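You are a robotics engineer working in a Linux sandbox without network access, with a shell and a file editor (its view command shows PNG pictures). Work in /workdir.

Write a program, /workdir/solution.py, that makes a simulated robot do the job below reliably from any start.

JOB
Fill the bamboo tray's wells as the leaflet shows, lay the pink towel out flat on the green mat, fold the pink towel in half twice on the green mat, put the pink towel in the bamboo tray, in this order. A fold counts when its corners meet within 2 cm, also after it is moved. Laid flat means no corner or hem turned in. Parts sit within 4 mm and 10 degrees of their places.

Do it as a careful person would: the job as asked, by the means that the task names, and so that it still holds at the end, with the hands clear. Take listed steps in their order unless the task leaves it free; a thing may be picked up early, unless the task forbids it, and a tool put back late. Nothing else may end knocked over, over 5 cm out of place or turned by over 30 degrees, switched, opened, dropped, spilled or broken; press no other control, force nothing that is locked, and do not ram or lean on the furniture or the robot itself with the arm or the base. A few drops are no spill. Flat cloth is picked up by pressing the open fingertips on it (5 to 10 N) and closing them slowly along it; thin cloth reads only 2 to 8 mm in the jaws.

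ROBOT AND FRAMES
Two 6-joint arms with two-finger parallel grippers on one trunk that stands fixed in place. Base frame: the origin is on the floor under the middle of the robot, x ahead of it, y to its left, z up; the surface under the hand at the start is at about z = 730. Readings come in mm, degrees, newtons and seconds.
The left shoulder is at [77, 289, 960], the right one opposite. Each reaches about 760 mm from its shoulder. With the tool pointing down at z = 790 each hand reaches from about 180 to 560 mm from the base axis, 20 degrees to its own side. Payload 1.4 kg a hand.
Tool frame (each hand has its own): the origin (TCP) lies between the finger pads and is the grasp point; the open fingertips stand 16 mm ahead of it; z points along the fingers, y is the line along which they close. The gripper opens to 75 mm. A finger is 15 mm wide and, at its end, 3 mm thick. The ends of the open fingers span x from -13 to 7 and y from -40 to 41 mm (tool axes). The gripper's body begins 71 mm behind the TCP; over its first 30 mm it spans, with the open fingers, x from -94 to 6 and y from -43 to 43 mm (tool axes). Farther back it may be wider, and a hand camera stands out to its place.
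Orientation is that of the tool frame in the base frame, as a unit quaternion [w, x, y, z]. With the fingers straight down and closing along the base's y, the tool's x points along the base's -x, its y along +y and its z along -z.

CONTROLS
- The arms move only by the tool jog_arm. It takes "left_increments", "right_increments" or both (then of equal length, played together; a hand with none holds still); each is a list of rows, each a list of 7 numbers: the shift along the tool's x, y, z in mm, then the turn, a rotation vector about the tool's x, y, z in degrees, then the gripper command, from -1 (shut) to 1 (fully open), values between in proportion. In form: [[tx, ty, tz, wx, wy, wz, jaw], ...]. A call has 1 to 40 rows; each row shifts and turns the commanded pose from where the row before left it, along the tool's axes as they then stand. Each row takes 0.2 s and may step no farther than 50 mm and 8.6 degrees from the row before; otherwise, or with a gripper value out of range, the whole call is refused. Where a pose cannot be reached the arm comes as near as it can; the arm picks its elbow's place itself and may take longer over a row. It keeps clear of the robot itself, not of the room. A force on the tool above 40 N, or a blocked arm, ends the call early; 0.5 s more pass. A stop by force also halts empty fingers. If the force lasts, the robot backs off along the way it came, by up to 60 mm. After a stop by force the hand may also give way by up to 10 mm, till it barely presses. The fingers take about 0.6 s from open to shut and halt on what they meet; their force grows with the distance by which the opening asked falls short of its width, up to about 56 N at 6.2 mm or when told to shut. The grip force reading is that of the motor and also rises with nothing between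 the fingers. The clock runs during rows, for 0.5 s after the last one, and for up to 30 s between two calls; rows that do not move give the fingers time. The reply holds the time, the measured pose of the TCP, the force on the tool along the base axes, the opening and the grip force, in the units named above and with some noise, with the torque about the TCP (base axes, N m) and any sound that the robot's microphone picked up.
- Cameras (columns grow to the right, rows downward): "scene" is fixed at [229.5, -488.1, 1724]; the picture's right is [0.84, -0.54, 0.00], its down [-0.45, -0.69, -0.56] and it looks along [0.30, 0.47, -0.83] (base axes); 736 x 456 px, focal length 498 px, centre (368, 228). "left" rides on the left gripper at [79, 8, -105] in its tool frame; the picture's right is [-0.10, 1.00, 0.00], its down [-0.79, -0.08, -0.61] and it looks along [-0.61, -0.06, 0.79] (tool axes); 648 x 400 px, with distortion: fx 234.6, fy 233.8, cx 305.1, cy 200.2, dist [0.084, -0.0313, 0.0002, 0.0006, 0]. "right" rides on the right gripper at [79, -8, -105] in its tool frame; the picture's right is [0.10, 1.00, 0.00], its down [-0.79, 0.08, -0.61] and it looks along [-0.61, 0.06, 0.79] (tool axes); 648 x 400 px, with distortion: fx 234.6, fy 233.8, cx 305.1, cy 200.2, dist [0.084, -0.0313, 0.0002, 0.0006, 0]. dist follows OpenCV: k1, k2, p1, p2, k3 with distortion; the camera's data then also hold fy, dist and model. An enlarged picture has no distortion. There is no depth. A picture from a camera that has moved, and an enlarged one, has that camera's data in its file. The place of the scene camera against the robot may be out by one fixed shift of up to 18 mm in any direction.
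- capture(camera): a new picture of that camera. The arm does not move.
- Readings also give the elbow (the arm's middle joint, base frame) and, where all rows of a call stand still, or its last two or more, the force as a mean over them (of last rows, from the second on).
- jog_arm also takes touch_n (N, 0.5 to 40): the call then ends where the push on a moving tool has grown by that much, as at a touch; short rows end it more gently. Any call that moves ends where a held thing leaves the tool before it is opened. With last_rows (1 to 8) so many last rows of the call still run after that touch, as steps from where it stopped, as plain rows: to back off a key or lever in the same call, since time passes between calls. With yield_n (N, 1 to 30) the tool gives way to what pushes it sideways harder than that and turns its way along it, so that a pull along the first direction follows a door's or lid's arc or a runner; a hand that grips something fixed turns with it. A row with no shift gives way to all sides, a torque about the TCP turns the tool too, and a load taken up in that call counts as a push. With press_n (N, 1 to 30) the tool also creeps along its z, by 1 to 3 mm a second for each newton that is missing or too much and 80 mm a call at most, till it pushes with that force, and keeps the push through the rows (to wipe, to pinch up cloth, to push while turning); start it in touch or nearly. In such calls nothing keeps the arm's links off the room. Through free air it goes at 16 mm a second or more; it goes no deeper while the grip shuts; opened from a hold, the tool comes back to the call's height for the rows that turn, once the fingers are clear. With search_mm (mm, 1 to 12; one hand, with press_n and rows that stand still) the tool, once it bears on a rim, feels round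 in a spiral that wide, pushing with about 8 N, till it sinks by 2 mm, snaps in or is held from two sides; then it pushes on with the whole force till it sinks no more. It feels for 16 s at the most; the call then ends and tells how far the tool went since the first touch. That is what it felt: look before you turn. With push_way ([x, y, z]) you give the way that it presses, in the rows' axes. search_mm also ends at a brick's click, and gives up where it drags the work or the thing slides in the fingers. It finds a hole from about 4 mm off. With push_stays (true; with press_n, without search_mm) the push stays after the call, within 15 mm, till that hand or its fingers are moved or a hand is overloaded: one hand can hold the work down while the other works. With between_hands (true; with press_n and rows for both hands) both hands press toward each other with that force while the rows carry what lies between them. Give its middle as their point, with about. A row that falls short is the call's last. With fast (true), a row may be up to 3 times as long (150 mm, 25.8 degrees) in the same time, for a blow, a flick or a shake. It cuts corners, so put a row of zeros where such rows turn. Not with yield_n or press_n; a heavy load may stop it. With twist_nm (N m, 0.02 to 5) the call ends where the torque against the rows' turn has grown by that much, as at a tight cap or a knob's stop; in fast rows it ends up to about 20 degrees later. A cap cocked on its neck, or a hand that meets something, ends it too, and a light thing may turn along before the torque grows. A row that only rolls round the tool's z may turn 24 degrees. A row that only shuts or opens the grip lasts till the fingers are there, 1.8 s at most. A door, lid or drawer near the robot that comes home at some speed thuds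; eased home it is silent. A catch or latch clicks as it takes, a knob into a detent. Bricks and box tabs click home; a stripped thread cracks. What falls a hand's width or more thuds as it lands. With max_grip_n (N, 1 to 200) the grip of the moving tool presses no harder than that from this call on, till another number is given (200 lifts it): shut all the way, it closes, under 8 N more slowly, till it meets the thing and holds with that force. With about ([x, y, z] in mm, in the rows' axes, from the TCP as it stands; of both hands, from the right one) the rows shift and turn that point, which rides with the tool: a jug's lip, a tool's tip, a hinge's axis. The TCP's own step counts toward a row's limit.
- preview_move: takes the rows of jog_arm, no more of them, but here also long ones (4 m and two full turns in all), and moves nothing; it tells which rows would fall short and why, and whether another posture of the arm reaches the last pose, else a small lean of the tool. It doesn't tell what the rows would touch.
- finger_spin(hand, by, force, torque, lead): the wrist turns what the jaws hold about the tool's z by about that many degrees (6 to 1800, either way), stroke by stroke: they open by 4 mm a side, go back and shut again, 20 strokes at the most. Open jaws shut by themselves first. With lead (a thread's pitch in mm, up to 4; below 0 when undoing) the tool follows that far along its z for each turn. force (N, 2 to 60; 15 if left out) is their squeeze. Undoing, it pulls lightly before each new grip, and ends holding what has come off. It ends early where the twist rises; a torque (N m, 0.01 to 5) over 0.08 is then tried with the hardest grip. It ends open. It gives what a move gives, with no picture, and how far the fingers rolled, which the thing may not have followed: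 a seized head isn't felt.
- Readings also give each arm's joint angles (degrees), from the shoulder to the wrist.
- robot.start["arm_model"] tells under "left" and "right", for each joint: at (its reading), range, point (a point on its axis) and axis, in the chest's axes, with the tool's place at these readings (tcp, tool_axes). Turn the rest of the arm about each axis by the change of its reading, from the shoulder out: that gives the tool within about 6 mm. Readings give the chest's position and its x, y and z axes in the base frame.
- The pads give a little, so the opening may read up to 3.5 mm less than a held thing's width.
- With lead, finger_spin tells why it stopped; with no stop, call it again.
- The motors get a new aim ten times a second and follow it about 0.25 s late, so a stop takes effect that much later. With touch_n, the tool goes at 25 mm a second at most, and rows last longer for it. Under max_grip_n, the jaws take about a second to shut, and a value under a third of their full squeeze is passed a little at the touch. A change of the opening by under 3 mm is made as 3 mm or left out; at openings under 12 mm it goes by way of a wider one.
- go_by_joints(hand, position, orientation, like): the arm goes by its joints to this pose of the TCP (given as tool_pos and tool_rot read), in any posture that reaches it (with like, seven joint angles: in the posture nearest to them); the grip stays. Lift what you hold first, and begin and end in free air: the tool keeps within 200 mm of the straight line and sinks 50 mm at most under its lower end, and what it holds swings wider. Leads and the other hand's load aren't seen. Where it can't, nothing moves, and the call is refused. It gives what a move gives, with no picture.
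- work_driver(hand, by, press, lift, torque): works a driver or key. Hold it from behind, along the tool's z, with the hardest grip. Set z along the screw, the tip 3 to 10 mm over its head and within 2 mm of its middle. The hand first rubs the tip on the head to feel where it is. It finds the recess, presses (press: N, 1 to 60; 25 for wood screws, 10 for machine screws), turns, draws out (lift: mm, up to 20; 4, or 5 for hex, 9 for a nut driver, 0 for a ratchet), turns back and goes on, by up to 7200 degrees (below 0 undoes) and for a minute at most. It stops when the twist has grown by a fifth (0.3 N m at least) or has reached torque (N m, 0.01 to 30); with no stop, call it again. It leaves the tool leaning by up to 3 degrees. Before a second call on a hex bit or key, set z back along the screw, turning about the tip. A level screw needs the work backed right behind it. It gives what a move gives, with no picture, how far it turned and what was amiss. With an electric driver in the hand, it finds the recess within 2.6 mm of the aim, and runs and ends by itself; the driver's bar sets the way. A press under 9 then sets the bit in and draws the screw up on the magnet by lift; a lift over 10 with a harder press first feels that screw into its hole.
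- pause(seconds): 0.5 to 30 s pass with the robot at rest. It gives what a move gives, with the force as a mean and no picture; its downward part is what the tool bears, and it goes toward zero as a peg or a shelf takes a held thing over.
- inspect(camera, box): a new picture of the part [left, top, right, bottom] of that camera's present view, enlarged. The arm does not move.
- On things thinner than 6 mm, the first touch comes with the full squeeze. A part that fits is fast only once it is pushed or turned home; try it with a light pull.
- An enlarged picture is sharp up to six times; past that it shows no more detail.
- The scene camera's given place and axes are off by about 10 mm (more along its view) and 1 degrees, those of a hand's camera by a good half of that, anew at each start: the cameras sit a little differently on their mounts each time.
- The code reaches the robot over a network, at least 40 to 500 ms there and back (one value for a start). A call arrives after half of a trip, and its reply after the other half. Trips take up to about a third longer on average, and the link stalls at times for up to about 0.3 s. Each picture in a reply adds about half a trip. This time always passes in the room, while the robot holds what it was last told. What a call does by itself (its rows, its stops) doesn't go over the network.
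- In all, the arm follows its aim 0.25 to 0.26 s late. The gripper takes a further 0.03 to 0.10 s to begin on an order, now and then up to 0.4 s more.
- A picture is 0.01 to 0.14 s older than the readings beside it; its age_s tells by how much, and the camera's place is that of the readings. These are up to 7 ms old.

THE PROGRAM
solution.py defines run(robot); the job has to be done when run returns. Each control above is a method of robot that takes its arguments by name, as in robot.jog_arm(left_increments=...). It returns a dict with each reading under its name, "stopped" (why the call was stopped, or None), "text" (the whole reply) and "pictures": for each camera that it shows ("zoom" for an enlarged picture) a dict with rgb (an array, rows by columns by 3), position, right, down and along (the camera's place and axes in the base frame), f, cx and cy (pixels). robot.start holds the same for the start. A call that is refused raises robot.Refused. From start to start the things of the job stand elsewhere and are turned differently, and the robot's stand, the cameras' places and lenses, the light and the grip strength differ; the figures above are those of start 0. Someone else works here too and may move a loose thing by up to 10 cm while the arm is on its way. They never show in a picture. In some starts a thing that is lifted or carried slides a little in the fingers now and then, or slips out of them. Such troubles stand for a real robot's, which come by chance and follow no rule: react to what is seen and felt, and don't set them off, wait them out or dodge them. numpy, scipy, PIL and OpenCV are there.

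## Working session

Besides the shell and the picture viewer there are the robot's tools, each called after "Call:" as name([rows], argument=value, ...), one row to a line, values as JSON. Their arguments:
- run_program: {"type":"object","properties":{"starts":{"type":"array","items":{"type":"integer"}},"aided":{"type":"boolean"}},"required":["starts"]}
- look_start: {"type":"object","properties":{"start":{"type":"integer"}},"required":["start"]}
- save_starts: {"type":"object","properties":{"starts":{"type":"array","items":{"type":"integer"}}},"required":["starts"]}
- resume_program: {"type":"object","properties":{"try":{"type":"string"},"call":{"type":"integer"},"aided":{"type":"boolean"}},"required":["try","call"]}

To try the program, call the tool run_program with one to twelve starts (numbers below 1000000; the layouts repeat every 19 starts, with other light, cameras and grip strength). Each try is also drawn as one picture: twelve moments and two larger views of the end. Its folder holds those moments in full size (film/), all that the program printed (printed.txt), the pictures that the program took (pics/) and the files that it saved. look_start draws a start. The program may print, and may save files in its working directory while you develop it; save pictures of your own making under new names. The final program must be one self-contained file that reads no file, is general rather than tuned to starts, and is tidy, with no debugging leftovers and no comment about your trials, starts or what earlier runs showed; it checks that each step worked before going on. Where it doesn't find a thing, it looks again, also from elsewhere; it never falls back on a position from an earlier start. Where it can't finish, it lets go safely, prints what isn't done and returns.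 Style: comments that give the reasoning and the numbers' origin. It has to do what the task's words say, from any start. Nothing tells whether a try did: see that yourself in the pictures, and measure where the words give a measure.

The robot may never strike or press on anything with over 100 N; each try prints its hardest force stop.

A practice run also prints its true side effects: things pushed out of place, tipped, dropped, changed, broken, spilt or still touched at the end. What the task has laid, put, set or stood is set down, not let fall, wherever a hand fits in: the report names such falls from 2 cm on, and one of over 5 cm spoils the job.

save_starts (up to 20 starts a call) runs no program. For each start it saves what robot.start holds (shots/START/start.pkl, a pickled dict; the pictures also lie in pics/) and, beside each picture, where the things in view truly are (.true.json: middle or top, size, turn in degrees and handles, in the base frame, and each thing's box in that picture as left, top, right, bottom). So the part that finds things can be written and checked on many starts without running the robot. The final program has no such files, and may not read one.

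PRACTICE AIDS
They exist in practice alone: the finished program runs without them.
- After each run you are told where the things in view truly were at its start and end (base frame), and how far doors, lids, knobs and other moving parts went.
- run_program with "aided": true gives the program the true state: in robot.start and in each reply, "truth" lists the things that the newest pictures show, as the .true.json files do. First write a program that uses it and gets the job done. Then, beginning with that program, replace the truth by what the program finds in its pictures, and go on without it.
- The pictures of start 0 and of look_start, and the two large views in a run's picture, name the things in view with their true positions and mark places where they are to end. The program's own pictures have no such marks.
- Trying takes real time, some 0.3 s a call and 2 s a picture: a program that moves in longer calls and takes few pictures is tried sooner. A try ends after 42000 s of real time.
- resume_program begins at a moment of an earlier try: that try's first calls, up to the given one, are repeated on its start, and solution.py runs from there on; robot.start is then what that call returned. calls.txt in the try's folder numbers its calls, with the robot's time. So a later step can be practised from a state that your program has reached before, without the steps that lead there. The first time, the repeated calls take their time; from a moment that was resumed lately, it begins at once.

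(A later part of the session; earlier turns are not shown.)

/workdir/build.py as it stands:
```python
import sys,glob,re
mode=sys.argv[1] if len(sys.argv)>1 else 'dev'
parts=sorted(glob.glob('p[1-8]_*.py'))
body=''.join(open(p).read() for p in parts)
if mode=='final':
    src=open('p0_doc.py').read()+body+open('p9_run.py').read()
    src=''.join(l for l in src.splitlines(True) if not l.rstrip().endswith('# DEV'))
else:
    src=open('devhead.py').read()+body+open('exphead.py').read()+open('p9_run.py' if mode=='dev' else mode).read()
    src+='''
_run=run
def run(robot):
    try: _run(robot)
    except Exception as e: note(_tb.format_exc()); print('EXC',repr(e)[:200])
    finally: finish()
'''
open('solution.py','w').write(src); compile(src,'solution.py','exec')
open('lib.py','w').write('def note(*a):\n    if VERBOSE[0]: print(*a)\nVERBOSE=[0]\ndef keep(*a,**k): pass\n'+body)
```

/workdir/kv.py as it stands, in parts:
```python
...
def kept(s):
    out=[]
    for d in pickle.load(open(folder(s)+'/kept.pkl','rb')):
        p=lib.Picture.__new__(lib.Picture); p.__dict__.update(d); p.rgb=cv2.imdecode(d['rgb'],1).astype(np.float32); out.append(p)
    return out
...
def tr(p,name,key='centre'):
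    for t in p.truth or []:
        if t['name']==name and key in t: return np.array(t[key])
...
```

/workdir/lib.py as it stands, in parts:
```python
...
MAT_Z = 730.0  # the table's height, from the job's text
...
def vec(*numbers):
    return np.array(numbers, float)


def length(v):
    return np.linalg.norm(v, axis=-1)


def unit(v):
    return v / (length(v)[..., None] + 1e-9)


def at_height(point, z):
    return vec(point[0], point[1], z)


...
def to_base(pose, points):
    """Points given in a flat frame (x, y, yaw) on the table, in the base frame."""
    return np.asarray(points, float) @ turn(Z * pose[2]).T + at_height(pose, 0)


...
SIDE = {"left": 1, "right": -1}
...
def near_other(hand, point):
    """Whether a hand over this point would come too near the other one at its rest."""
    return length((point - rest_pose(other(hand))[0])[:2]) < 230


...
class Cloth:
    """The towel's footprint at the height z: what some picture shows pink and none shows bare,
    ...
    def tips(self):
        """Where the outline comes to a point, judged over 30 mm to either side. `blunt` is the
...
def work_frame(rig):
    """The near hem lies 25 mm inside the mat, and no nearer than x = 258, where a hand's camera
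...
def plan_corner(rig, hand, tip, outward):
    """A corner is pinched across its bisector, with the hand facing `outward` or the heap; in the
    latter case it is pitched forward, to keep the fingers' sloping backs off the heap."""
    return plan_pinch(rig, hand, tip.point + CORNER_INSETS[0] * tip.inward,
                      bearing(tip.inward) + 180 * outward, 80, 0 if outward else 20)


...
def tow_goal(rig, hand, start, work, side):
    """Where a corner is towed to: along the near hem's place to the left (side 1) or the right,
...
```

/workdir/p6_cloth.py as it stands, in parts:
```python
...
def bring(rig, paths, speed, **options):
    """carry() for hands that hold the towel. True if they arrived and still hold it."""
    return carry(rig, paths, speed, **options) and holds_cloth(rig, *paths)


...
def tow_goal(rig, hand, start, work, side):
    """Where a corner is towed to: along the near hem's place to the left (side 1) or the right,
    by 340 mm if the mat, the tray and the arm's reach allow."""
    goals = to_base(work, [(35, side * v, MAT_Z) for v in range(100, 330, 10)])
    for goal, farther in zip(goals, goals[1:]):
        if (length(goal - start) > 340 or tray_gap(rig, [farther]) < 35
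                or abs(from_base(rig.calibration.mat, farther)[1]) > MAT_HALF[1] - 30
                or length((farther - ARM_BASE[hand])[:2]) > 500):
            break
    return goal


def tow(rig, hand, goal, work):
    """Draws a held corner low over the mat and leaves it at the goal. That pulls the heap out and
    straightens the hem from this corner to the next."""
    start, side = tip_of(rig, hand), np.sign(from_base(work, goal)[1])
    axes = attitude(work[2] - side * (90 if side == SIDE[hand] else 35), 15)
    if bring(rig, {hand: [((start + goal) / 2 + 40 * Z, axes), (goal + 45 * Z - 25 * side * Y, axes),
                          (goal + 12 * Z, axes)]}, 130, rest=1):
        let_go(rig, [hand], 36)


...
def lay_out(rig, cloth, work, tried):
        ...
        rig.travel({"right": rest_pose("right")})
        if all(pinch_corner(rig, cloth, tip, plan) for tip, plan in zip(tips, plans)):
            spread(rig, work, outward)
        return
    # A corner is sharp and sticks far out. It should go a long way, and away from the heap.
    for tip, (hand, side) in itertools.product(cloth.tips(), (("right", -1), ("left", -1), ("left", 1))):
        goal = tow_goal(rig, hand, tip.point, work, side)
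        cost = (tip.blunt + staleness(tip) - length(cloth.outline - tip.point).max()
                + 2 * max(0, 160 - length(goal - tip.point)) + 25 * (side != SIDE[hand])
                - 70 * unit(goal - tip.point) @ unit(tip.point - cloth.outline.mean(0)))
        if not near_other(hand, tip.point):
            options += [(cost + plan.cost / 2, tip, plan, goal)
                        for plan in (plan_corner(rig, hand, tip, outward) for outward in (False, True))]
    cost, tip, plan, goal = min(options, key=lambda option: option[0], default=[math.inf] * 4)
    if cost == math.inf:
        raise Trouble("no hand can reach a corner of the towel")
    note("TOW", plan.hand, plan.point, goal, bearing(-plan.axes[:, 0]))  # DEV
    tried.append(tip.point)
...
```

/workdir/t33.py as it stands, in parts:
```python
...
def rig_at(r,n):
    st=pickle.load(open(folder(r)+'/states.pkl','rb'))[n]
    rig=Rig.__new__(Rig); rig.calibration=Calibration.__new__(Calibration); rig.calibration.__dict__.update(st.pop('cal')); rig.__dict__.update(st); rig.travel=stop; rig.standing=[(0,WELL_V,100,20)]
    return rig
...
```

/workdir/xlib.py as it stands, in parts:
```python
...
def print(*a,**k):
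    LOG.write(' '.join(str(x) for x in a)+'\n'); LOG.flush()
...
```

```bash
cd /workdir && cat p3_move.py
```

```text
# ---------------------------------------------------------------------------------------------
# Moving. All poses here are true ones; the calibration turns them into the robot's own.
# ---------------------------------------------------------------------------------------------

# How far friction leaves each joint behind its command, measured on moves through free air.
LAG = vec(0.08, 0.28, 0.2, 0.42, 0.35, 0.42)
ROW_SECONDS, ROWS_A_CALL = 0.2, 40
FULL_OPENING = 75.0
PARTS_TOP = 816.0  # no part stands higher, in the tray or in its well
# The hand's bulk in tool axes, from the job's text: fingertips, the corners of the gripper's
# body with its rails, the camera, and the wrist's motors.
HAND_POINTS = np.array(
    [(x, y, 16) for x in (-13, 7) for y in (-12, 12)]
    + [(x, y, z) for x in (-94, 6) for y in (-55, 55) for z in (-71, -101)]
    + [(x, y, z) for x in (62, 102) for y in (-28, 28) for z in (-85, -128)]
    + [(-44 + x, y, -180) for x, y in ((-70, 0), (70, 0), (0, -70), (0, 70))], float)


def eased(count):
    """`count` fractions up to 1 that speed up over the first two rows and slow down over the last
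    three, so that the soft joints do not overshoot and what hangs in the hand does not swing."""
    k = np.arange(count)
    speed = np.minimum(1, np.minimum((k + 1) / 2.5, (count - k) / 3.5))
    return np.cumsum(speed) / speed.sum()


class Rig:
    """The robot, with what is known about it and the table."""

    def __init__(self, robot):
        self.robot = robot
        self.calibration = Calibration(robot.start)
        self.leaflet = None
        self.standing = [(0, 0, *TRAY_HALF)]  # where parts stand in the tray: u, v and half sizes
        self.joints, self.width, self.jaw, self.aim = {}, {}, {}, {}
        self._read(robot.start)
        for hand in HANDS:
            self.aim[hand] = self.joints[hand]
            self.jaw[hand] = min(self.width[hand] + 0.5, FULL_OPENING)

    def _read(self, reply):
        self.reply = reply
        for hand in HANDS:
            if hand + "_tool_pos" in reply:
                self.joints[hand] = inverse(hand, vec(*reply[hand + "_tool_pos"]),
                                            from_quaternion(reply[hand + "_tool_rot"]))
                self.width[hand] = reply[hand + "_width"]

    def pose(self, hand):
        return forward(hand, self.joints[hand] + self.calibration.offsets(hand))

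    def joints_for(self, hand, place, axes):
        return inverse(hand, place, axes) - self.calibration.offsets(hand)

    def room(self, hand, place, axes):
        """How freely the hand can take this pose: the least of its joints' room (degrees) and of
        half its distance (mm) from the things around. Below zero it can't."""
        q = self.joints_for(hand, place, axes)
        if joint_room(q) < 0:
            return joint_room(q)
        points = place + HAND_POINTS @ axes.T
        # The robot keeps its hands off the beam by its own readings, so those must be clear too.
        read_place, read_axes = forward(hand, q)
        both = np.vstack([points, read_place + HAND_POINTS @ read_axes.T])
        gaps = [np.maximum(both[:, 0] - BEAM_FRONT - 15, both[:, 2] - BEAM_TOP - 10).min(),
                points[4:, 2].min() - MAT_Z - 8]
        # It does not keep the camera off the shoulder and the upper arm, 55 mm in radius.
        upper_arm = UPPER_ARM * (turn(Z * q[0]) @ turn(Y * q[1]))[:, 2]
        from_shoulder = points - ARM_BASE[hand]
        part = np.clip(from_shoulder @ upper_arm / UPPER_ARM**2, 0, 1)
        gaps.append(length(from_shoulder - part[:, None] * upper_arm).min() - 80)
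        if self.leaflet is not None:
            # It leans back by about 25 degrees and is 265 mm high; 15 mm are kept from it.
            u, v, z = from_base(self.leaflet, points).T
            gaps.append(np.max([0.4 * (z - MAT_Z) - u, abs(v) - LEAFLET_HALF,
                                z - MAT_Z - 265], 0).min() - 15)
        u, v, z = from_base(self.calibration.tray, points[4:]).T
        for at_u, at_v, half_u, half_v, top in [(0, 0, *TRAY_HALF, RACK_Z)] + [
                (*box, PARTS_TOP) for box in self.standing]:
            gaps.append(np.max([abs(u - at_u) - half_u, abs(v - at_v) - half_v, z - top], 0).min() - 6)
        return min(joint_room(q), min(gaps) / 2)

    def _rows(self, hand, joint_rows, openings):
        """jog_arm rows that lead the joints through these angles. Each joint is commanded ahead
        by its lag, to the side that it moves to. Also gives how far each joint last went one way."""
        before = self.joints[hand]
        lead, run = self.aim[hand] - before, np.zeros(6)
        place, axes = forward(hand, before + lead)
        rows = []
        for q, opening in zip(joint_rows, openings):
            step = q - before
            run = np.where(step * run < 0, 0, run) + step
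            lead = lead + (LAG * np.sign(step) - lead) * (1 - np.exp(-abs(step) / 0.2))
            new_place, new_axes = forward(hand, q + lead)
            rows.append([*((new_place - place) @ axes), *turn_vector(axes.T @ new_axes),
                         2 * opening / FULL_OPENING - 1])
            before, place, axes = q, new_place, new_axes
        self.aim[hand], self.jaw[hand] = before + lead, openings[-1]
        return [[round(float(number), 4) for number in row] for row in rows], run

    def play(self, joint_rows, openings=None, rest=0, **options):
        """Runs rows of joint angles for one hand or both, then `rest` still rows. `openings`
        gives a hand's opening in mm, as one number or one for each row. True if nothing stopped it."""
        rows, runs = {}, {}
        for hand, qs in joint_rows.items():
            opening = np.broadcast_to((openings or {}).get(hand, self.jaw[hand]), len(qs))
            rows[hand], runs[hand] = self._rows(hand, [*qs] + [qs[-1]] * rest,
                                                [*opening] + [opening[-1]] * rest)
        for first in range(0, len(qs) + rest, ROWS_A_CALL):
            self._read(self.robot.jog_arm(**{hand + "_increments": some[first:first + ROWS_A_CALL]
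                                             for hand, some in rows.items()}, **options))
            if self.reply["stopped"]:
                break
        # The command itself is not reported. After a stop or a press it is where the hand is;
        # otherwise a joint that has been moving shows by how much the reckoning has drifted.
        for hand, run in runs.items():
            lead, due = self.aim[hand] - self.joints[hand], LAG * np.sign(run)
            lead = np.where(abs(run) > 1, due + np.clip((lead - due) / 2, -LAG, LAG),
                            np.clip(lead, -1.5 * LAG, 1.5 * LAG))
            self.aim[hand] = self.joints[hand] + lead * (not self.reply["stopped"]
                                                         and "press_n" not in options)
        return not self.reply["stopped"]

    def move(self, paths, speed=150.0, openings=None, rest=0, **options):
        """Leads one hand or both in straight lines through lists of poses, equally many for each.
        `speed` is in mm a second; turning by a degree takes as long as going 5 mm."""
        keys = {hand: [self.pose(hand), *poses] for hand, poses in paths.items()}
        legs = np.max([[max(length(b[0] - a[0]), 5 * length(turn_vector(a[1].T @ b[1])), 1e-3)
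                        for a, b in zip(poses, poses[1:])] for poses in keys.values()], 0)
        steady = legs.sum() / (speed * ROW_SECONDS)
        count = math.ceil(steady + min(2.2, 2 * steady))
        phases = np.interp(eased(count) * legs.sum(), np.r_[0, np.cumsum(legs)],
                           range(len(legs) + 1))
        joint_rows = {hand: [] for hand in keys}
        for hand, poses in keys.items():
            for phase in phases:
                leg = min(int(phase), len(legs) - 1)
                (a, a_axes), (b, b_axes), part = poses[leg], poses[leg + 1], phase - leg
                q = self.joints_for(hand, a + part * (b - a),
                                    a_axes @ turn(part * turn_vector(a_axes.T @ b_axes)))
                if joint_room(q) < min(-3, joint_room(self.joints[hand]) - 1):
                    note("out of reach", hand, a + part * (b - a), q)  # DEV
                    raise Trouble(f"the way is out of the {hand} arm's reach")
                joint_rows[hand].append(q)
        return self.play(joint_rows, openings, rest, **options)

    def _arc(self, hand, goal, count, bulge):
        """Joint angles from here to the goal's, which always stays within reach. The way is lifted
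        where it would dip below the lower of its ends, and bulges (outward, upward) in its middle."""
        start, rows = self.joints[hand], []
        floor = min(forward(hand, start)[0][2], forward(hand, goal)[0][2], 900)
        for part in eased(count):
            q = start + part * (goal - start)
            place, axes = forward(hand, q)
            place = at_height(place, max(place[2], floor))
            rows.append(inverse(hand, place + math.sin(math.pi * part)
                                * (bulge[0] * toward(q[0]) + bulge[1] * Z), axes))
        return rows

    def travel(self, goals, openings=None, rest=1):
        """Takes empty hands to poses, each by the first way that has room, or else the roomiest."""
        ways = {}
        for hand, pose in goals.items():
            goal, options = self.joints_for(hand, *pose), []
            enough = min(0, self.room(hand, *self.pose(hand)), self.room(hand, *pose)) - 1
            for bulge in ((0, 0), (0, 60), (60, 40), (-60, 60), (120, 60), (60, 140), (-60, 140)):
                options.append((min(self.room(hand, *forward(hand, q + self.calibration.offsets(hand)))
                                    for q in self._arc(hand, goal, 20, bulge)), bulge))
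                if options[-1][0] >= enough:
                    break
            if len(options) > 1: note("bulge", hand, options)  # DEV
            ways[hand] = goal, max(options)[1]
        for count in range(3, 120):
            joint_rows, longest = {}, 0
            for hand, (goal, bulge) in ways.items():
                joint_rows[hand] = self._arc(hand, goal, count, bulge)
                poses = [forward(hand, q) for q in [self.joints[hand], *joint_rows[hand]]]
                longest = max([longest] + [max(length(b[0] - a[0]) / 44,
                                               length(turn_vector(a[1].T @ b[1])) / 6.8)
                                           for a, b in zip(poses, poses[1:])])
            if longest <= 1:  # rows stay short of jog_arm's limits, with the lead added
                break
        if not self.play(joint_rows, openings, rest):
            raise Trouble("an arm was stopped on its way: " + self.reply["stopped"])

    def settle(self, goals, within=1.0, tries=4):
        """Corrects until the readings put the fingertips within so many mm of their goals."""
        for _ in range(tries):
            off = {hand: [pose] for hand, pose in goals.items()
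                   if length(self.pose(hand)[0] - pose[0]) > within}
            if not off:
                return
            self.move(off, speed=60)

    def shift(self, offsets, speed=100.0, **options):
        """Moves hands by offsets, without turning them."""
        return self.move({hand: [(self.pose(hand)[0] + offset, self.pose(hand)[1])]
                          for hand, offset in offsets.items()}, speed, **options)

    def grip(self, openings, **options):
        """Only opens or shuts: each hand goes through its openings (mm), one a row."""
        openings = {hand: np.atleast_1d(some) for hand, some in openings.items()}
        return self.play({hand: [self.joints[hand]] * len(some) for hand, some in openings.items()},
                         openings, **options)

    def snap(self, hand, box=None):
        """A picture from a hand's camera; with `box`, that part of it enlarged."""
        if box is None:
            data = self.robot.capture(camera=hand)["pictures"][hand]
        else:
            data = self.robot.inspect(camera=hand, box=[int(b) for b in box])["pictures"]["zoom"]
        return self.calibration.take(data, hand)

    def look(self, hand):
        """A whole picture with the hand itself blacked out, placed by the edges it shows."""
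        picture = self.snap(hand)
        picture.rgb[picture.hand_mask(self.width[hand])] = 0
        self.calibration.loosen_tray()
        picture.fitted = self.calibration.observe(picture)
        keep("look", picture)  # DEV
        return picture

    def close_up(self, picture, points, margin):
        """An enlarged picture of the points, from where the whole `picture` was just taken."""
        pixels = picture.project(np.asarray(points))
        low = np.clip(pixels.min(0) - margin, 0, picture.size - 40)
        high = np.clip(pixels.max(0) + margin, low + 40, picture.size)
        close = self.snap(picture.hand, [*low, *high])
        keep("close", close)  # DEV
        return close


# ---------------------------------------------------------------------------------------------
# The first look round
# ---------------------------------------------------------------------------------------------

SIDE = {"left": 1, "right": -1}
TIPS_BOX = (195, 110, 415, 246)  # holds both open fingertips wherever the camera sits on its mount
# Views for the left hand, mirrored for the right: place, heading, pitch and roll. They are high
# above the table, on its near half, and differ in every joint so that the offsets show.
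SURVEY_VIEWS = (((260, 210, 1000), 0, 8, 0), ((330, 330, 990), -50, 10, 12),
                ((300, 170, 960), 35, 5, -12), ((370, 260, 930), -10, 12, 0))
SPARE_VIEWS = (((300, 480, 1000), -20, 12, 0), ((380, 180, 1020), 60, 15, 0))


def mirrored(hand, place, heading, pitch, roll):
    s = SIDE[hand]
    return vec(*place) * (1, s, 1), attitude(s * heading, pitch, s * roll)


def rest_pose(hand):
    """Above the near edge of the table on the hand's own side, out of the other's way."""
    return mirrored(hand, (250, 400, 980), 10, 5, 0)


def fit_best(calibration, part, spread, guesses, pictures, outline):
    """Fits the pictures from each guess of the mat's or the tray's pose. Gives, best first, how
    many points of that outline fitted and the calibration that goes with it."""
    before, fits = (calibration.state, calibration.cov), []
    for guess in guesses:
        calibration.state, calibration.cov = before[0].copy(), before[1].copy()
        calibration.forget(part, spread, guess)
        fitted = calibration.observe(*pictures)
        fits.append((fitted[outline], calibration.state, calibration.cov))
    calibration.state, calibration.cov = before
    note("fits", guesses, [int(fit[0]) for fit in fits])  # DEV
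    return sorted(fits, key=lambda fit: -fit[0])


def adopt(calibration, fit, pictures):
    calibration.state, calibration.cov = fit[1:]
    for picture in pictures:
        calibration.observe(picture)


def fit_mat(rig, pictures):
    """Finds the mat and fits it to the pictures. Uncalibrated views disagree by centimetres, so
    besides the best placement the best one square to the robot is tried, for either hand's views."""
    guesses = [find_mat(pictures, range(-20, 21, 2)), find_mat(pictures, [0])]
    guesses += [find_mat([p for p in pictures if p.hand == hand], [0]) for hand in HANDS]
    guesses = [guess for k, guess in enumerate(guesses)
               if all(length((guess - other) * (1, 1, 6)) > 30 for other in guesses[:k])]
    best = fit_best(rig.calibration, Calibration.MAT, (25, 25, 3), guesses, pictures, 0)[0]
    found = best[0] > 35 * len(pictures)  # a true fit has 60 points a picture or more
    if found:
        adopt(rig.calibration, best, pictures)
    return found


def fit_tray(rig, pictures):
    """Finds the tray anew and fits it to the pictures. The end with the wells is the one at which
    clearly more of their rims fit."""
    pose = find_tray(pictures)
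    if pose is None:
        return False
    best, other = fit_best(rig.calibration, Calibration.TRAY, (15, 15, 4),
                           [pose, pose - 180 * Z], pictures, 2)
    found = best[0] > 30 + 1.5 * other[0]
    if found:
        adopt(rig.calibration, best, pictures)
    return found


def refit_tray(rig, pictures):
    """Fits a tray that has been shifted. Its wells may be filled by now, so the end that has them
    is taken to point about as it did."""
    pose = find_tray(pictures)
    if pose is not None:
        pose[2] = rig.calibration.tray[2] + wrap(pose[2] - rig.calibration.tray[2], 180)
        best, = fit_best(rig.calibration, Calibration.TRAY, (15, 15, 4), [pose], pictures, 1)
        if best[0] > 30 * len(pictures):
            adopt(rig.calibration, best, pictures)


def survey(rig):
    """Calibrates both hands and finds the mat, the tray and the leaflet. Gives the pictures."""
    calibration = rig.calibration
    pictures, tip_views, uncalibrated = [], {hand: [] for hand in HANDS}, set(HANDS)
    for number, view in enumerate(SURVEY_VIEWS + SPARE_VIEWS, 1):
        rig.travel({hand: mirrored(hand, *view) for hand in HANDS},
                   {hand: FULL_OPENING for hand in HANDS}, rest=2)
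        for hand in HANDS:
            pictures.append(rig.snap(hand))
            if hand in uncalibrated:
                tip_views[hand].append(rig.snap(hand, TIPS_BOX))
        if number < len(SURVEY_VIEWS):
            continue
        for hand in sorted(uncalibrated):
            tips = find_fingertips(tip_views[hand])
            if tips is not None and calibration.fit_fingertips(tip_views[hand][-1], tips):
                uncalibrated.remove(hand)
        for picture in pictures:
            calibration.pose(picture)
            if picture.hand not in uncalibrated:
                picture.rgb[picture.hand_mask(FULL_OPENING)] = 0
        if not uncalibrated and fit_mat(rig, pictures) and fit_tray(rig, pictures):
            rig.leaflet = find_leaflet(pictures)
            for picture in pictures: keep("survey", picture)  # DEV
            return pictures
    raise Trouble("the fingertips, the mat or the tray could not be made out")


def other(hand):
    return HANDS[hand == "left"]


def near_other(hand, point):
    """Whether a hand over this point would come too near the other one at its rest."""
    return length((point - rest_pose(other(hand))[0])[:2]) < 230


def look_over(rig, points, earlier=(), hands=HANDS):
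    """Takes an empty hand to where its camera sees the most of the points, as steeply as it can
    and from another side than the earlier pictures did, and gives the picture."""
    middle, options = points.mean(0), []
    for hand in hands:
        radial = bearing(middle - ARM_BASE[hand])
        mount, mount_axes = rig.calibration.camera_in_tool(hand)
        for swing, back, height in itertools.product((0, -35, 35, -70, 70), (30, 110, 190, 270),
                                                     (380, 310)):
            eye = at_height(middle, MAT_Z + height) - back * toward(radial + swing)
            # The picture is clear of the fingers from the tool's axis to 38 degrees ahead of it.
            axes = attitude(radial + swing, math.degrees(math.atan2(back, height)) - 19)
            pose = eye - axes @ mount, axes
            if rig.room(hand, *pose) < 3 or near_other(hand, pose[0]):
                continue
            local = (points - eye) @ axes @ mount_axes
            across, down = local[:, 0] / local[:, 2], local[:, 1] / local[:, 2]
            seen = ((abs(across) < 1.1) & (down > -0.76) & ~behind_beam(points, eye)
                    & (down < np.where(abs(across) < 0.15, 0.3, -0.15)))
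            fresh = min([length(eye - picture.place) for picture in earlier] + [220]) / 220
            options.append((seen.mean() + 0.6 * fresh - back / 1000 - abs(swing) / 700
                            - length(pose[0] - rig.pose(hand)[0]) / 4000, hand, pose))
    if not options:
        raise Trouble("no camera can be brought over the place to be looked at")
    _, hand, pose = max(options, key=lambda option: option[0])
    rig.travel({hand: pose, other(hand): rest_pose(other(hand))}, {hand: FULL_OPENING}, rest=2)
    return rig.look(hand)
```

```bash
cd /workdir && cat cv.py && cat last lg && python t33.py 071_start6 4 && python cv.py 071_start6 3 0.7 1,2,3
```

```text
"""cloth views: cv.py runs [cols] [scale] [max]"""
from kv import *
from lib import *
ims=[]
for r in sys.argv[1].split(','):
    K=kept(r); n=0
    for i,p in enumerate(K):
        if p.tag!='cloth': continue
        n+=1
        if len(sys.argv)>4 and str(n) not in sys.argv[4].split(','): continue
        mid=(p.outline.max(0)+p.outline.min(0))/2; pl=Plan(mid[:2]-(210,270),mid[:2]+(210,270),1); im=pl.view(p,735)
        if K[i-2].tag=='look':
            o=pl.view(K[i-2],735); m=im.max(-1)<6; im[m]=o[m]
        im=u8(im); px=lambda q:np.int32((q[...,:2]-pl.low)[...,::-1])
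        cv2.polylines(im,[px(p.outline)],True,(255,255,0))
        for t in p.tips: cv2.line(im,px(t[0]),px(t[0]+20*t[1]),(0,0,255),2)
        C=tr(p,'pink towel','own_corners')
        im=u8(im[::-1,::-1]); f=lambda q:(np.array([540,420])-px(q)).tolist()
        if C is not None:
            C=C+at_height(p.state[36:39],0)-at_height(tr(p,'green mat','top'),0)
            for k,q in enumerate(C): cv2.circle(im,f(q),3,(255,0,0),-1); cv2.putText(im,str(k),f(q),0,.7,(255,255,255),2)
        sc=float(sys.argv[3]) if len(sys.argv)>3 else .7
        ims.append(label(cv2.resize(im,None,fx=sc,fy=sc,interpolation=cv2.INTER_AREA),f'{r.split("start")[-1]} #{p.n} {p.area/1000:.0f}'))
save('b',mont(ims,int(sys.argv[2]) if len(sys.argv)>2 else 4))
#!/bin/bash
# last n regex [width]: logs of the last n runs
for f in $(ls -d /workdir/runs/* | tail -$1); do echo "== $(basename $f)"; grep -v -e ' observe ' -e ' fits ' $f/log.txt | grep -E "$2" | cut -c1-${3:-200}; done
#!/bin/bash
# lg run [pattern] : log without noise
f=$(ls -d /workdir/runs/*$1 | tail -1); grep -v -e ' observe ' -e ' fits ' $f/log.txt | grep -E "${2:-.}" | cut -c1-${3:-200}
art6 24 33 TOW left 1+32 ->[367. 366.]
art6 44 60 PAIR 23 3+33 2+11 [inf, 35.0] TOW left 0+23 ->[368. 366.]
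art6 74 56 TOW left 2+27 ->[369. 256.]
art6 97 56 TOW left 2+24 ->[369. 246.]
```

View /workdir/v/b.png

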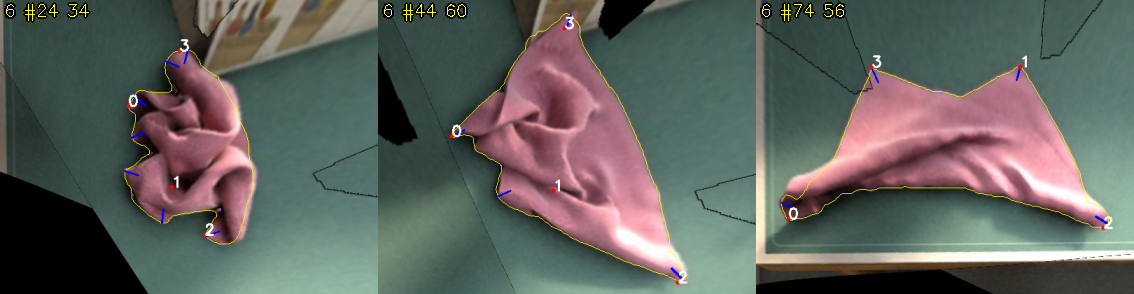

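```bash
cd /workdir && cat > t34.py <<'E'
from t33 import *
r=sys.argv[1]; K=kept(r); n=0
for i,p in enumerate(K):
    if p.tag!='cloth': continue
    n+=1
    if str(n) not in sys.argv[2].split(','): continue
    cloth=Cloth(K[i-2:i],p.state[36:39],735); rig=rig_at(r,p.n); work=work_frame(rig)
    C=tr(p,'pink towel','own_corners')+at_height(p.state[36:39],0)-at_height(tr(p,'green mat','top'),0)
    nm=lambda q:f'{np.argmin(length(C-q))}+{length(C-q).min():.0f}'
    print('work',work.round(),C[:,:2].round().tolist())
    for tip, (hand, side) in itertools.product(cloth.tips(), (("right", -1), ("left", -1), ("left", 1))):
        goal = tow_goal(rig, hand, tip.point, work, side)
        print(nm(tip.point),hand,side,goal[:2].round(),'bl',int(tip.blunt),'far',int(length(cloth.outline - tip.point).max()),'d',int(length(goal-tip.point)),'cos',round(unit(goal - tip.point) @ unit(tip.point - cloth.outline.mean(0)),2),near_other(hand,tip.point),[plan_corner(rig, hand, tip, o).cost for o in (0,1)])
E
python t34.py 071_start6 1,2 | grep -v 'inf, inf'
```

```text
work [335. 146.   1.] [[657.0, 231.0], [541.0, 169.0], [473.0, 122.0], [736.0, 158.0]]
0+13 left -1 [371.  46.] bl 166 far 250 d 346 cos -0.97 False [62.0, 52.0]
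0+13 left 1 [367. 366.] bl 166 far 250 d 333 cos -0.32 False [62.0, 52.0]
0+47 left -1 [371. -24.] bl 130 far 206 d 345 cos -0.87 False [15.0, 36.0]
0+47 left 1 [367. 366.] bl 130 far 206 d 281 cos 0.28 False [15.0, 36.0]
1+70 left -1 [372. -54.] bl 122 far 196 d 347 cos -0.64 False [0.0, 0.0]
1+70 left 1 [367. 366.] bl 122 far 196 d 235 cos 0.77 False [0.0, 0.0]
1+53 left -1 [372. -84.] bl 121 far 250 d 292 cos 0.04 False [0.0, 36.0]
1+53 left 1 [367. 366.] bl 121 far 250 d 219 cos 0.83 False [0.0, 36.0]
2+5 right -1 [ 373. -164.] bl 111 far 268 d 299 cos 0.51 False [51.0, 42.0]
2+5 left -1 [372. -84.] bl 111 far 268 d 225 cos 0.61 False [0.0, 17.0]
2+5 left 1 [367. 366.] bl 111 far 268 d 267 cos 0.19 False [0.0, 17.0]
work [335. 146.   1.] [[567.0, 244.0], [489.0, 99.0], [358.0, -79.0], [721.0, 83.0]]
2+11 right -1 [ 373. -164.] bl 101 far 412 d 79 cos 0.56 False [0.0, 35.0]
2+11 left -1 [372. -84.] bl 101 far 412 d 10 cos -0.71 False [0.0, 0.0]
2+11 left 1 [369. 256.] bl 101 far 412 d 340 cos -0.67 False [0.0, 0.0]
0+1 left -1 [372. -44.] bl 60 far 386 d 347 cos -0.91 False [0.0, 6.0]
0+1 left 1 [368. 366.] bl 60 far 386 d 233 cos 0.38 False [0.0, 6.0]
1+79 right -1 [ 373. -154.] bl 151 far 287 d 348 cos -0.69 False [68.0, 64.0]
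1+79 left -1 [372. -84.] bl 151 far 287 d 282 cos -0.63 False [0.0, 12.0]
1+79 left 1 [368. 366.] bl 151 far 287 d 219 cos 1.0 False [0.0, 12.0]
```

```bash
cd /workdir && python - <<'E'
import re
s=open('p6_cloth.py').read()
s=s.replace("""    goals = to_base(work, [(35, side * v, MAT_Z) for v in range(100, 330, 10)])""","""    goals = to_base(work, [(max(5, 293 - work[0]), side * v, MAT_Z) for v in range(100, 340, 10)])""")
s=s.replace("""    if bring(rig, {hand: [((start + goal) / 2 + 40 * Z, axes), (goal + 45 * Z - 25 * side * Y, axes),
                          (goal + 12 * Z, axes)]}, 130, rest=1):""","""    # Bowing toward the robot, the way draws the heap's far end into reach.
    bend = vec(goal[0], (start[1] + goal[1]) / 2, MAT_Z + 70)
    if bring(rig, {hand: [(bend, axes), (goal + 45 * Z - 25 * side * Y, axes), (goal + 12 * Z, axes)]},
             130, rest=1):""")
s=s.replace("""+ 25 * (side != SIDE[hand])
""","""+ 25 * (hand == "left") + 25 * (side > 0)
""")
open('p6_cloth.py','w').write(s)
E
python build.py dev && python t33.py 071_start6,073_start0,073_start6,073_start12,071_start18,070_start15,071_start9 1
```

```text
art6 24 33 TOW left 2+24 ->[ 342. -104.]
art0 180 35 TOW right 2+25 ->[ 292. -115.]
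art6 177 33 TOW left 2+24 ->[ 341. -104.]
rt12 181 33 TOW right 2+22 ->[ 287. -176.]
rt18 32 34 TOW left 2+45 ->[281. -37.]
rt15 24 30 TOW right 2+27 ->[ 290. -175.]
art9 24 30 TOW right 2+24 ->[ 291. -175.]
```

```bash
cd /workdir && python - <<'E'
s=open('p6_cloth.py').read()
s=s.replace("""+ 2 * max(0, 160 - length(goal - tip.point)) +""","""+ max(0, 340 - length(goal - tip.point))**2 / 300 +""")
open('p6_cloth.py','w').write(s)
E
python build.py dev && python t33.py 071_start6,073_start0,073_start6,073_start12,071_start18,070_start15,071_start9 1
```

```text
art6 24 33 TOW right 2+24 ->[ 343. -174.]
art0 180 35 TOW right 2+25 ->[ 292. -115.]
art6 177 33 TOW right 2+24 ->[ 342. -174.]
rt12 181 33 TOW right 2+22 ->[ 287. -176.]
rt18 32 34 TOW left 2+45 ->[281. -37.]
rt15 24 30 TOW right 2+27 ->[ 290. -175.]
art9 24 30 TOW right 2+24 ->[ 291. -175.]
```

Call:
run_program(starts=[0,18,6,12], aided=true)

```text
start 0: the program ran to its end; ended at 885 s after 433 calls; force stops 0; side effects: none; picture: runs/074_start0/film.png
truly, at the start (base frame, mm): base coat bottle middle [485.0, -305.0, 772.0], turned -90.0 degrees; colour coat bottle middle [420.0, -255.0, 772.0], turned -90.0 degrees; gloss coat bottle middle [355.0, -205.0, 772.0], turned -90.0 degrees; nail oil bottle middle [490.0, -205.0, 772.0], turned -90.0 degrees; sanding block middle [350.0, -303.0, 772.0], turned -90.0 degrees; pink towel middle [453.0, 241.0, 753.0], its own corners [[498.0, 336.0, 733.0], [398.0, 247.0, 733.0], [350.0, 171.0, 733.0], [616.0, 284.0, 733.0]], 30% lying open; green mat top [560.0, 65.0, 730.0], turned 90.0 degrees; bamboo tray top [424.0, -255.0, 735.0], turned -90.0 degrees; swatch stick middle [524.0, -468.0, 748.0], turned 89.0 degrees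; swatch stick middle [558.0, -468.0, 748.0], turned 90.0 degrees; bamboo tray middle [450.0, -255.0, 743.0], turned -90.0 degrees; swatch stick middle [592.0, -468.0, 748.0], turned 91.0 degrees
truly, at the end (base frame, mm): base coat bottle middle [586.0, -178.0, 775.0], turned -90.0 degrees; colour coat bottle middle [586.0, -218.0, 775.0], turned -90.0 degrees; gloss coat bottle middle [587.0, -258.0, 775.0], turned -90.0 degrees; nail oil bottle middle [587.0, -297.0, 775.0], turned -90.0 degrees; sanding block middle [586.0, -334.0, 775.0], turned -90.0 degrees; pink towel middle [356.0, 143.0, 736.0], its own corners [[406.0, 357.0, 733.0], [430.0, -55.0, 745.0], [404.0, -71.0, 743.0], [414.0, 343.0, 743.0]], 52% lying open; green mat top [560.0, 65.0, 730.0], turned 90.0 degrees; bamboo tray top [424.0, -255.0, 735.0], turned -90.0 degrees; swatch stick middle [524.0, -468.0, 748.0], turned 89.0 degrees; bamboo tray middle [450.0, -255.0, 743.0], turned -90.0 degrees; swatch stick middle [558.0, -468.0, 748.0], turned 90.0 degrees; swatch stick middle [592.0, -468.0, 748.0], turned 91.0 degrees; stick rest middle [610.0, -470.0, 737.0], turned -90.0 degrees; swatch stick middle [629.0, -468.0, 748.0], turned 89.0 degrees
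Not done: the towel is not folded and in the tray (the towel does not come to lie as it should).

start 18: the program ran to its end; ended at 802 s after 445 calls; force stops 0; side effects: none; picture: runs/074_start18/film.png
truly, at the start (base frame, mm): base coat bottle middle [385.0, -205.0, 772.0], turned -90.0 degrees; colour coat bottle middle [320.0, -155.0, 772.0], turned -90.0 degrees; gloss coat bottle middle [255.0, -105.0, 772.0], turned -90.0 degrees; nail oil bottle middle [390.0, -105.0, 772.0], turned -90.0 degrees; sanding block middle [250.0, -203.0, 772.0], turned -90.0 degrees; pink towel middle [319.0, 370.0, 753.0], its own corners [[370.0, 462.0, 733.0], [262.0, 378.0, 732.0], [214.0, 286.0, 733.0], [482.0, 399.0, 733.0]], 31% lying open; green mat top [460.0, 165.0, 730.0], turned 90.0 degrees; bamboo tray top [324.0, -155.0, 735.0], turned -90.0 degrees; bamboo tray middle [350.0, -155.0, 743.0], turned -90.0 degrees; swatch stick middle [424.0, -368.0, 748.0], turned 89.0 degrees; leaflet middle [703.0, 114.0, 863.0], turned -105.0 degrees; swatch stick middle [458.0, -368.0, 748.0], turned 90.0 degrees; swatch stick middle [492.0, -368.0, 748.0], turned 91.0 degrees
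truly, at the end (base frame, mm): base coat bottle middle [487.0, -77.0, 775.0], turned -90.0 degrees; colour coat bottle middle [487.0, -117.0, 775.0], turned -90.0 degrees; gloss coat bottle middle [487.0, -157.0, 775.0], turned -91.0 degrees; nail oil bottle middle [487.0, -197.0, 775.0], turned -90.0 degrees; sanding block middle [486.0, -235.0, 775.0], turned -89.0 degrees; pink towel middle [458.0, 136.0, 741.0], its own corners [[531.0, -53.0, 733.0], [539.0, 320.0, 734.0], [535.0, 267.0, 733.0], [548.0, 71.0, 733.0]], 42% lying open; green mat top [460.0, 165.0, 730.0], turned 90.0 degrees; bamboo tray top [324.0, -155.0, 735.0], turned -90.0 degrees; swatch stick middle [424.0, -368.0, 748.0], turned 89.0 degrees; swatch stick middle [458.0, -368.0, 748.0], turned 90.0 degrees; swatch stick middle [492.0, -368.0, 748.0], turned 91.0 degrees; stick rest middle [510.0, -370.0, 737.0], turned -90.0 degrees; swatch stick middle [529.0, -368.0, 748.0], turned 89.0 degrees; bamboo tray middle [350.0, -155.0, 743.0], turned -90.0 degrees; fan stand middle [475.0, -585.0, 762.0], turned -90.0 degrees; swatch stick middle [563.0, -368.0, 748.0], turned 90.0 degrees
Not done: the towel is not folded and in the tray (the towel does not come to lie as it should).

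start 6: the program ran to its end; ended at 757 s after 417 calls; force stops 0; side effects: none; picture: runs/074_start6/film.png
truly, at the start (base frame, mm): base coat bottle middle [535.0, -405.0, 772.0], turned -90.0 degrees; colour coat bottle middle [470.0, -355.0, 772.0], turned -90.0 degrees; gloss coat bottle middle [405.0, -305.0, 772.0], turned -90.0 degrees; nail oil bottle middle [540.0, -305.0, 772.0], turned -90.0 degrees; sanding block middle [400.0, -403.0, 772.0], turned -90.0 degrees; pink towel middle [584.0, 148.0, 753.0], its own corners [[656.0, 228.0, 733.0], [540.0, 166.0, 733.0], [472.0, 119.0, 733.0], [735.0, 155.0, 733.0]], 28% lying open; green mat top [610.0, -35.0, 730.0], turned 90.0 degrees; bamboo tray top [473.0, -355.0, 735.0], turned -90.0 degrees; bamboo tray middle [500.0, -355.0, 743.0], turned -90.0 degrees; swatch stick middle [574.0, -568.0, 748.0], turned 89.0 degrees; swatch stick middle [608.0, -568.0, 748.0], turned 90.0 degrees
truly, at the end (base frame, mm): base coat bottle middle [637.0, -276.0, 775.0], turned -90.0 degrees; colour coat bottle middle [638.0, -317.0, 775.0], turned -90.0 degrees; gloss coat bottle middle [636.0, -356.0, 775.0], turned -90.0 degrees; nail oil bottle middle [636.0, -397.0, 775.0], turned -90.0 degrees; sanding block middle [636.0, -435.0, 775.0], turned -90.0 degrees; pink towel middle [407.0, 26.0, 750.0], its own corners [[308.0, 71.0, 740.0], [319.0, 98.0, 736.0], [318.0, 79.0, 733.0], [323.0, 62.0, 749.0]], 23% lying open; green mat top [610.0, -35.0, 730.0], turned 90.0 degrees; bamboo tray top [474.0, -355.0, 735.0], turned -90.0 degrees; bamboo tray middle [500.0, -355.0, 743.0], turned -90.0 degrees; swatch stick middle [574.0, -568.0, 748.0], turned 89.0 degrees
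Not done: the towel is not folded and in the tray (the towel does not come to lie as it should).

start 12: the program ran to its end; ended at 765 s after 415 calls; force stops 0; side effects: none; picture: runs/074_start12/film.png
truly, at the start (base frame, mm): base coat bottle middle [448.0, -383.0, 772.0], turned -88.0 degrees; colour coat bottle middle [381.0, -336.0, 772.0], turned -88.0 degrees; gloss coat bottle middle [314.0, -289.0, 772.0], turned -88.0 degrees; nail oil bottle middle [449.0, -283.0, 772.0], turned -88.0 degrees; sanding block middle [313.0, -387.0, 772.0], turned -88.0 degrees; pink towel middle [432.0, 149.0, 752.0], its own corners [[501.0, 236.0, 733.0], [386.0, 165.0, 733.0], [324.0, 108.0, 734.0], [585.0, 154.0, 733.0]], 28% lying open; green mat top [510.0, -35.0, 730.0], turned 90.0 degrees; bamboo tray top [385.0, -336.0, 735.0], turned -88.0 degrees; bamboo tray middle [411.0, -335.0, 743.0], turned -88.0 degrees; swatch stick middle [474.0, -568.0, 748.0], turned 89.0 degrees; leaflet middle [742.0, -97.0, 863.0], turned -78.0 degrees; swatch stick middle [508.0, -568.0, 748.0], turned 90.0 degrees
truly, at the end (base frame, mm): base coat bottle middle [545.0, -252.0, 775.0], turned -88.0 degrees; colour coat bottle middle [545.0, -292.0, 775.0], turned -88.0 degrees; gloss coat bottle middle [546.0, -331.0, 775.0], turned -87.0 degrees; nail oil bottle middle [550.0, -372.0, 775.0], turned -88.0 degrees; sanding block middle [551.0, -409.0, 775.0], turned -88.0 degrees; pink towel middle [288.0, 255.0, 743.0], its own corners [[276.0, 360.0, 733.0], [297.0, 367.0, 760.0], [288.0, 390.0, 753.0], [299.0, 374.0, 733.0]], 26% lying open; green mat top [510.0, -35.0, 730.0], turned 90.0 degrees; bamboo tray top [385.0, -336.0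, 735.0], turned -88.0 degrees; bamboo tray middle [411.0, -335.0, 743.0], turned -88.0 degrees; swatch stick middle [474.0, -568.0, 748.0], turned 89.0 degrees; swatch stick middle [508.0, -568.0, 748.0], turned 90.0 degrees; swatch stick middle [541.0, -568.0, 748.0], turned 91.0 degrees; stick rest middle [560.0, -570.0, 737.0], turned -90.0 degrees; swatch stick middle [579.0, -568.0, 748.0], turned 89.0 degrees
Not done: the towel is not folded and in the tray (the towel does not come to lie as it should).
```

```bash
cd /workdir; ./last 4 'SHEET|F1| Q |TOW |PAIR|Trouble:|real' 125
```

```text
== 074_start0
#169 281s SHEET 0 area 35 L [186. 237.] W [200. 182.] gaps [21. 35. 24. 12.] wav 38.6 mid [479. 228.] dir 171
#169 281s TOW right [374.4 176.9 730. ] [ 291.4 -115.2  730. ] 25.9
#188 327s SHEET 0 area 61 L [296. 382.] W [134. 213.] gaps [ 4. 14.  6.  6.] wav 20.5 mid [371.  42.] dir 46
#188 327s PAIR -0.8 [554.1  85.3 735. ] [ 286.1 -141.2  735. ] True [10.0, 0.0]
#188 327s PAIR -8.7 [554.1  85.3 735. ] [ 253.1 -129.   735. ] True [10.0, 36.0]
#224 395s SHEET 0 area 65 L [278. 390.] W [155. 211.] gaps [ 6.  7. 12.  5.] wav 16.0 mid [379.  51.] dir 44
#224 395s PAIR -23.5 [568.7  92.8 735. ] [ 272.7 -137.7  735. ] True [15.0, 24.0]
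#266 496s SHEET 0 area 101 L [388. 359.] W [247. 254.] gaps [18. 10.  7.  1.] wav 22.5 mid [463. 152.] dir 87
#266 496s PAIR 7.5 [599.7 327.2 735. ] [586.4 -43.7 735. ] True [15.0, 36.0]
#266 496s PAIR -52.2 [344.  358.7 735. ] [376.  -45.7 735. ] False [0.0, 0.0]
#303 566s SHEET 0 area 104 L [400. 384.] W [252. 254.] gaps [21. 11.  6.  8.] wav 23.8 mid [467. 159.] dir 88
#303 566s PAIR 0.7 [594.5 348.3 735. ] [593.1 -37.8 735. ] True [10.0, 41.0]
#303 566s PAIR -36.0 [344.8 362.9 735. ] [374.2 -45.9 735. ] False [0.0, 0.0]
#340 639s SHEET 0 area 107 L [402. 390.] W [262. 255.] gaps [19.  4.  7. 10.] wav 21.1 mid [468. 167.] dir 90
#340 639s PAIR -31.6 [589.1 363.2 735. ] [600.  -22.8 735. ] True [10.0, 46.0]
#340 639s PAIR -24.7 [338.3 367.4 735. ] [376.9 -46.  735. ] False [0.0, 0.0]
#373 736s SHEET 0 area 103 L [387. 409.] W [208. 263.] gaps [9. 2. 4. 4.] wav 19.3 mid [401. 129.] dir 83
#373 736s PAIR 78.2 [551.7 306.7 735. ] [476.3 -99.7 735. ] True [0.0, 0.0]
#373 736s PAIR 9.8 [291.2 347.6 735. ] [305.5 -70.8 735. ] False [0.0, 0.0]
#405 815s SHEET 0 area 114 L [419. 425.] W [269. 268.] gaps [2. 5. 2. 9.] wav 3.0 mid [455. 144.] dir 89
<run_path>.Trouble: the towel does not come to lie as it should
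#433 885s real time 1401.4
== 074_start12
#184 230s SHEET 0 area 32 L [224. 238.] W [31. 54.] gaps [17.  7.  9.  9.] wav 30.6 mid [452. 110.] dir 28
#184 230s TOW right [335.5  79.  730. ] [ 286.7 -175.6  730. ] -53.4
#204 282s SHEET 0 area 62 L [336. 392.] W [ 85. 228.] gaps [ 5.  9. 13.  9.] wav 28.2 mid [377.  -6.] dir 52
#204 282s PAIR 31.8 [570.8  53.5 735. ] [ 263.6 -205.2  735. ] True [20.0, 12.0]
#236 354s SHEET 0 area 110 L [413. 395.] W [252. 270.] gaps [2. 6. 1. 3.] wav 13.2 mid [425. 146.] dir 88
#236 354s PAIR 72.0 [297.2 357.4 735. ] [293.9 -55.7 735. ] False [0.0, 0.0]
#236 354s PAIR 31.3 [564.4 335.7 735. ] [561.8 -62.6 735. ] True [5.0, 25.0]
#275 449s SHEET 0 area 109 L [395. 411.] W [278. 241.] gaps [4. 1. 5. 1.] wav 25.4 mid [387. 159.] dir 85
#275 449s PAIR 78.4 [523.  351.5 735. ] [511.7 -60.6 735. ] True [0.0, 0.0]
#275 449s PAIR 28.0 [288.1 394.6 735. ] [237.2 -22.5 735. ] False [0.0, 17.0]
#317 534s SHEET 0 area 113 L [420. 404.] W [268. 278.] gaps [2. 0. 2. 4.] wav 3.4 mid [432. 151.] dir 88
#348 609s SHEET 1 area 56 L [416. 413.] W [128. 131.] gaps [7. 2. 7. 0.] wav 8.1 mid [323. 137.] dir 89
#348 609s F1 -4 13
#348 609s F1 -6 11
#362 634s Q down (0, 0, 3) (-5, 13, 7) (-62, -12, 26) (-61, -2, 39) max 63
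#366 644s Q unrolled (0, 0, 3) (-5, 13, 5) (18, 5, 7) (-6, -2, 27) max 25
#376 664s SHEET 2 area 30 L [208. 228.] W [142. 133.] gaps [ 6. 10.  7.  9.] wav 2.6 mid [329. 241.] dir 90
#376 664s Q seen (0, 0, 3) (-5, 13, 5) (18, 5, 7) (-5, -2, 24) max 24
#376 664s TOW right [276.7 157.8 730. ] [ 285.9 -175.7  730. ] 47.0
#398 710s SHEET 0 area 31 L [206. 226.] W [133. 157.] gaps [ 6.  7.  5. 16.] wav 6.5 mid [286. -82.] dir 119
#398 710s TOW left [283.8  23.4 730. ] [297.8 364.2 730. ] -92.4
<run_path>.Trouble: the towel does not come to lie as it should
#415 765s real time 1331.2
== 074_start18
#195 271s SHEET 0 area 35 L [235. 257.] W [128.  66.] gaps [ 7.  0.  7. 14.] wav 30.5 mid [361. 345.] dir 3
#195 271s TOW left [248.  290.8 730. ] [285.1 -21.3 730. ] 64.2
#225 326s SHEET 0 area 69 L [285. 364.] W [198. 226.] gaps [ 1. 17.  1. 15.] wav 19.3 mid [339. 161.] dir 52
#225 326s PAIR -19.8 [511.2 213.6 735. ] [267.6 -41.1 735. ] True [0.0, 30.0]
#265 391s SHEET 0 area 72 L [289. 366.] W [201. 210.] gaps [ 1. 16.  6. 14.] wav 19.3 mid [345. 165.] dir 52
#265 391s PAIR -46.0 [515.9 219.9 735. ] [268.9 -41.9 735. ] True [0.0, 30.0]
#309 490s SHEET 0 area 113 L [411. 399.] W [277. 275.] gaps [1. 8. 2. 4.] wav 8.6 mid [433. 158.] dir 85
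#343 563s SHEET 1 area 58 L [415. 414.] W [146. 140.] gaps [9. 8. 8. 2.] wav 6.4 mid [315. 148.] dir 89
#343 563s F1 -14 -25
#343 563s F1 -13 5
#356 590s Q down (0, 0, 7) (-14, 4, 10) (-77, -15, 32) (-61, -26, 36) max 79
#360 601s Q unrolled (0, 0, 5) (-15, 39, 6) (-29, 44, 9) (-27, 38, 16) max 53
#370 624s SHEET 2 area 31 L [208. 226.] W [144. 143.] gaps [ 1.  4. 10. 15.] wav 11.3 mid [326. 254.] dir 96
#370 624s Q seen (0, 0, 5) (-20, 37, 6) (-35, 40, 9) (-32, 35, 16) max 53
#370 624s TOW right [389.9 162.8 730. ] [284.1 -31.4 730. ] 115.6
#392 672s SHEET 0 area 30 L [208. 223.] W [135. 149.] gaps [ 4.  2. 13. 17.] wav 16.7 mid [297.  84.] dir 55
#392 672s TOW left [295.8 183.9 730. ] [307.9 478.  730. ] -69.7
#413 727s SHEET 0 area 44 L [301. 318.] W [198. 133.] gaps [ 7. 53. 11. 17.] wav 33.1 mid [336. 316.] dir 79
#413 727s PAIR -81.4 [402.6 465.  735. ] [332.3 138.8 735. ] True [0.0, 29.0]
<run_path>.Trouble: the towel does not come to lie as it should
#445 802s real time 1297.4
== 074_start6
#178 232s SHEET 0 area 33 L [236. 216.] W [ 62. 140.] gaps [2. 3. 1. 3.] wav 32.4 mid [603. 147.] dir 178
#178 232s TOW right [478.  99. 730.] [ 341.6 -174.3  730. ] -12.6
#198 278s SHEET 0 area 54 L [273. 392.] W [112. 234.] gaps [ 5.  3.  6. 22.] wav 21.9 mid [443. -19.] dir 44
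#198 278s PAIR 15.8 [630.1  20.3 735. ] [ 327.3 -198.3  735. ] True [35.0, 11.0]
#198 278s PAIR -46.8 [420.5 155.9 735. ] [ 327.3 -198.3  735. ] False [0.0, 0.0]
#241 349s SHEET 0 area 71 L [300. 396.] W [168. 205.] gaps [ 7.  2.  4. 12.] wav 22.0 mid [481.  -2.] dir 42
#241 349s PAIR -15.1 [666.6  40.5 735. ] [ 362.3 -208.4  735. ] True [40.0, 12.0]
#284 448s SHEET 0 area 109 L [416. 380.] W [264. 262.] gaps [4. 4. 1. 5.] wav 7.2 mid [504. 153.] dir 90
#284 448s PAIR 78.7 [374.4 363.9 735. ] [372.8 -48.2 735. ] False [0.0, 0.0]
#284 448s PAIR 24.0 [639.5 343.4 735. ] [640.  -44.1 735. ] True [25.0, 58.0]
#316 521s SHEET 0 area 109 L [393. 416.] W [264. 262.] gaps [1. 1. 2. 1.] wav 4.7 mid [464. 145.] dir 89
#348 598s SHEET 1 area 57 L [410. 420.] W [128. 132.] gaps [ 6.  7.  1. 10.] wav 6.7 mid [400. 145.] dir 93
#348 598s F1 8 -22
#348 598s F1 10 8
#361 627s Q down (0, 0, 3) (9, -22, 12) (-51, -10, 37) (-70, -21, 38) max 79
#365 638s Q unrolled (0, 0, 3) (9, -22, 13) (-1, -8, 14) (-5, -16, 21) max 23
#375 660s SHEET 2 area 30 L [210. 212.] W [145. 135.] gaps [5. 5. 3. 4.] wav 4.0 mid [397. 248.] dir 95
#375 660s Q seen (0, 0, 3) (10, -21, 13) (0, -8, 14) (-5, -16, 21) max 23
#392 700s Q set down (0, 0, 8) (-12, -11, 17) (5, -21, 17) (-14, -14, 24) max 22
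#399 714s SHEET 3 area 30 L [219. 195.] W [132. 161.] gaps [ 3.  2. 23.  3.] wav 13.6 mid [ 500. -377.] dir -176
#399 714s Q seen (0, 0, 8) (6, -22, 17) (-9, -12, 18) (-11, -15, 24) max 23
#399 714s TOW right [ 424.9 -314.3  730. ] [340.6  45.4 730. ] -56.1
<run_path>.Trouble: the towel does not come to lie as it should
#417 757s real time 1311.0
```

```bash
cd /workdir && python cv.py 074_start0,074_start18,074_start6,074_start12 8 0.46
```

```text
(no output)
```

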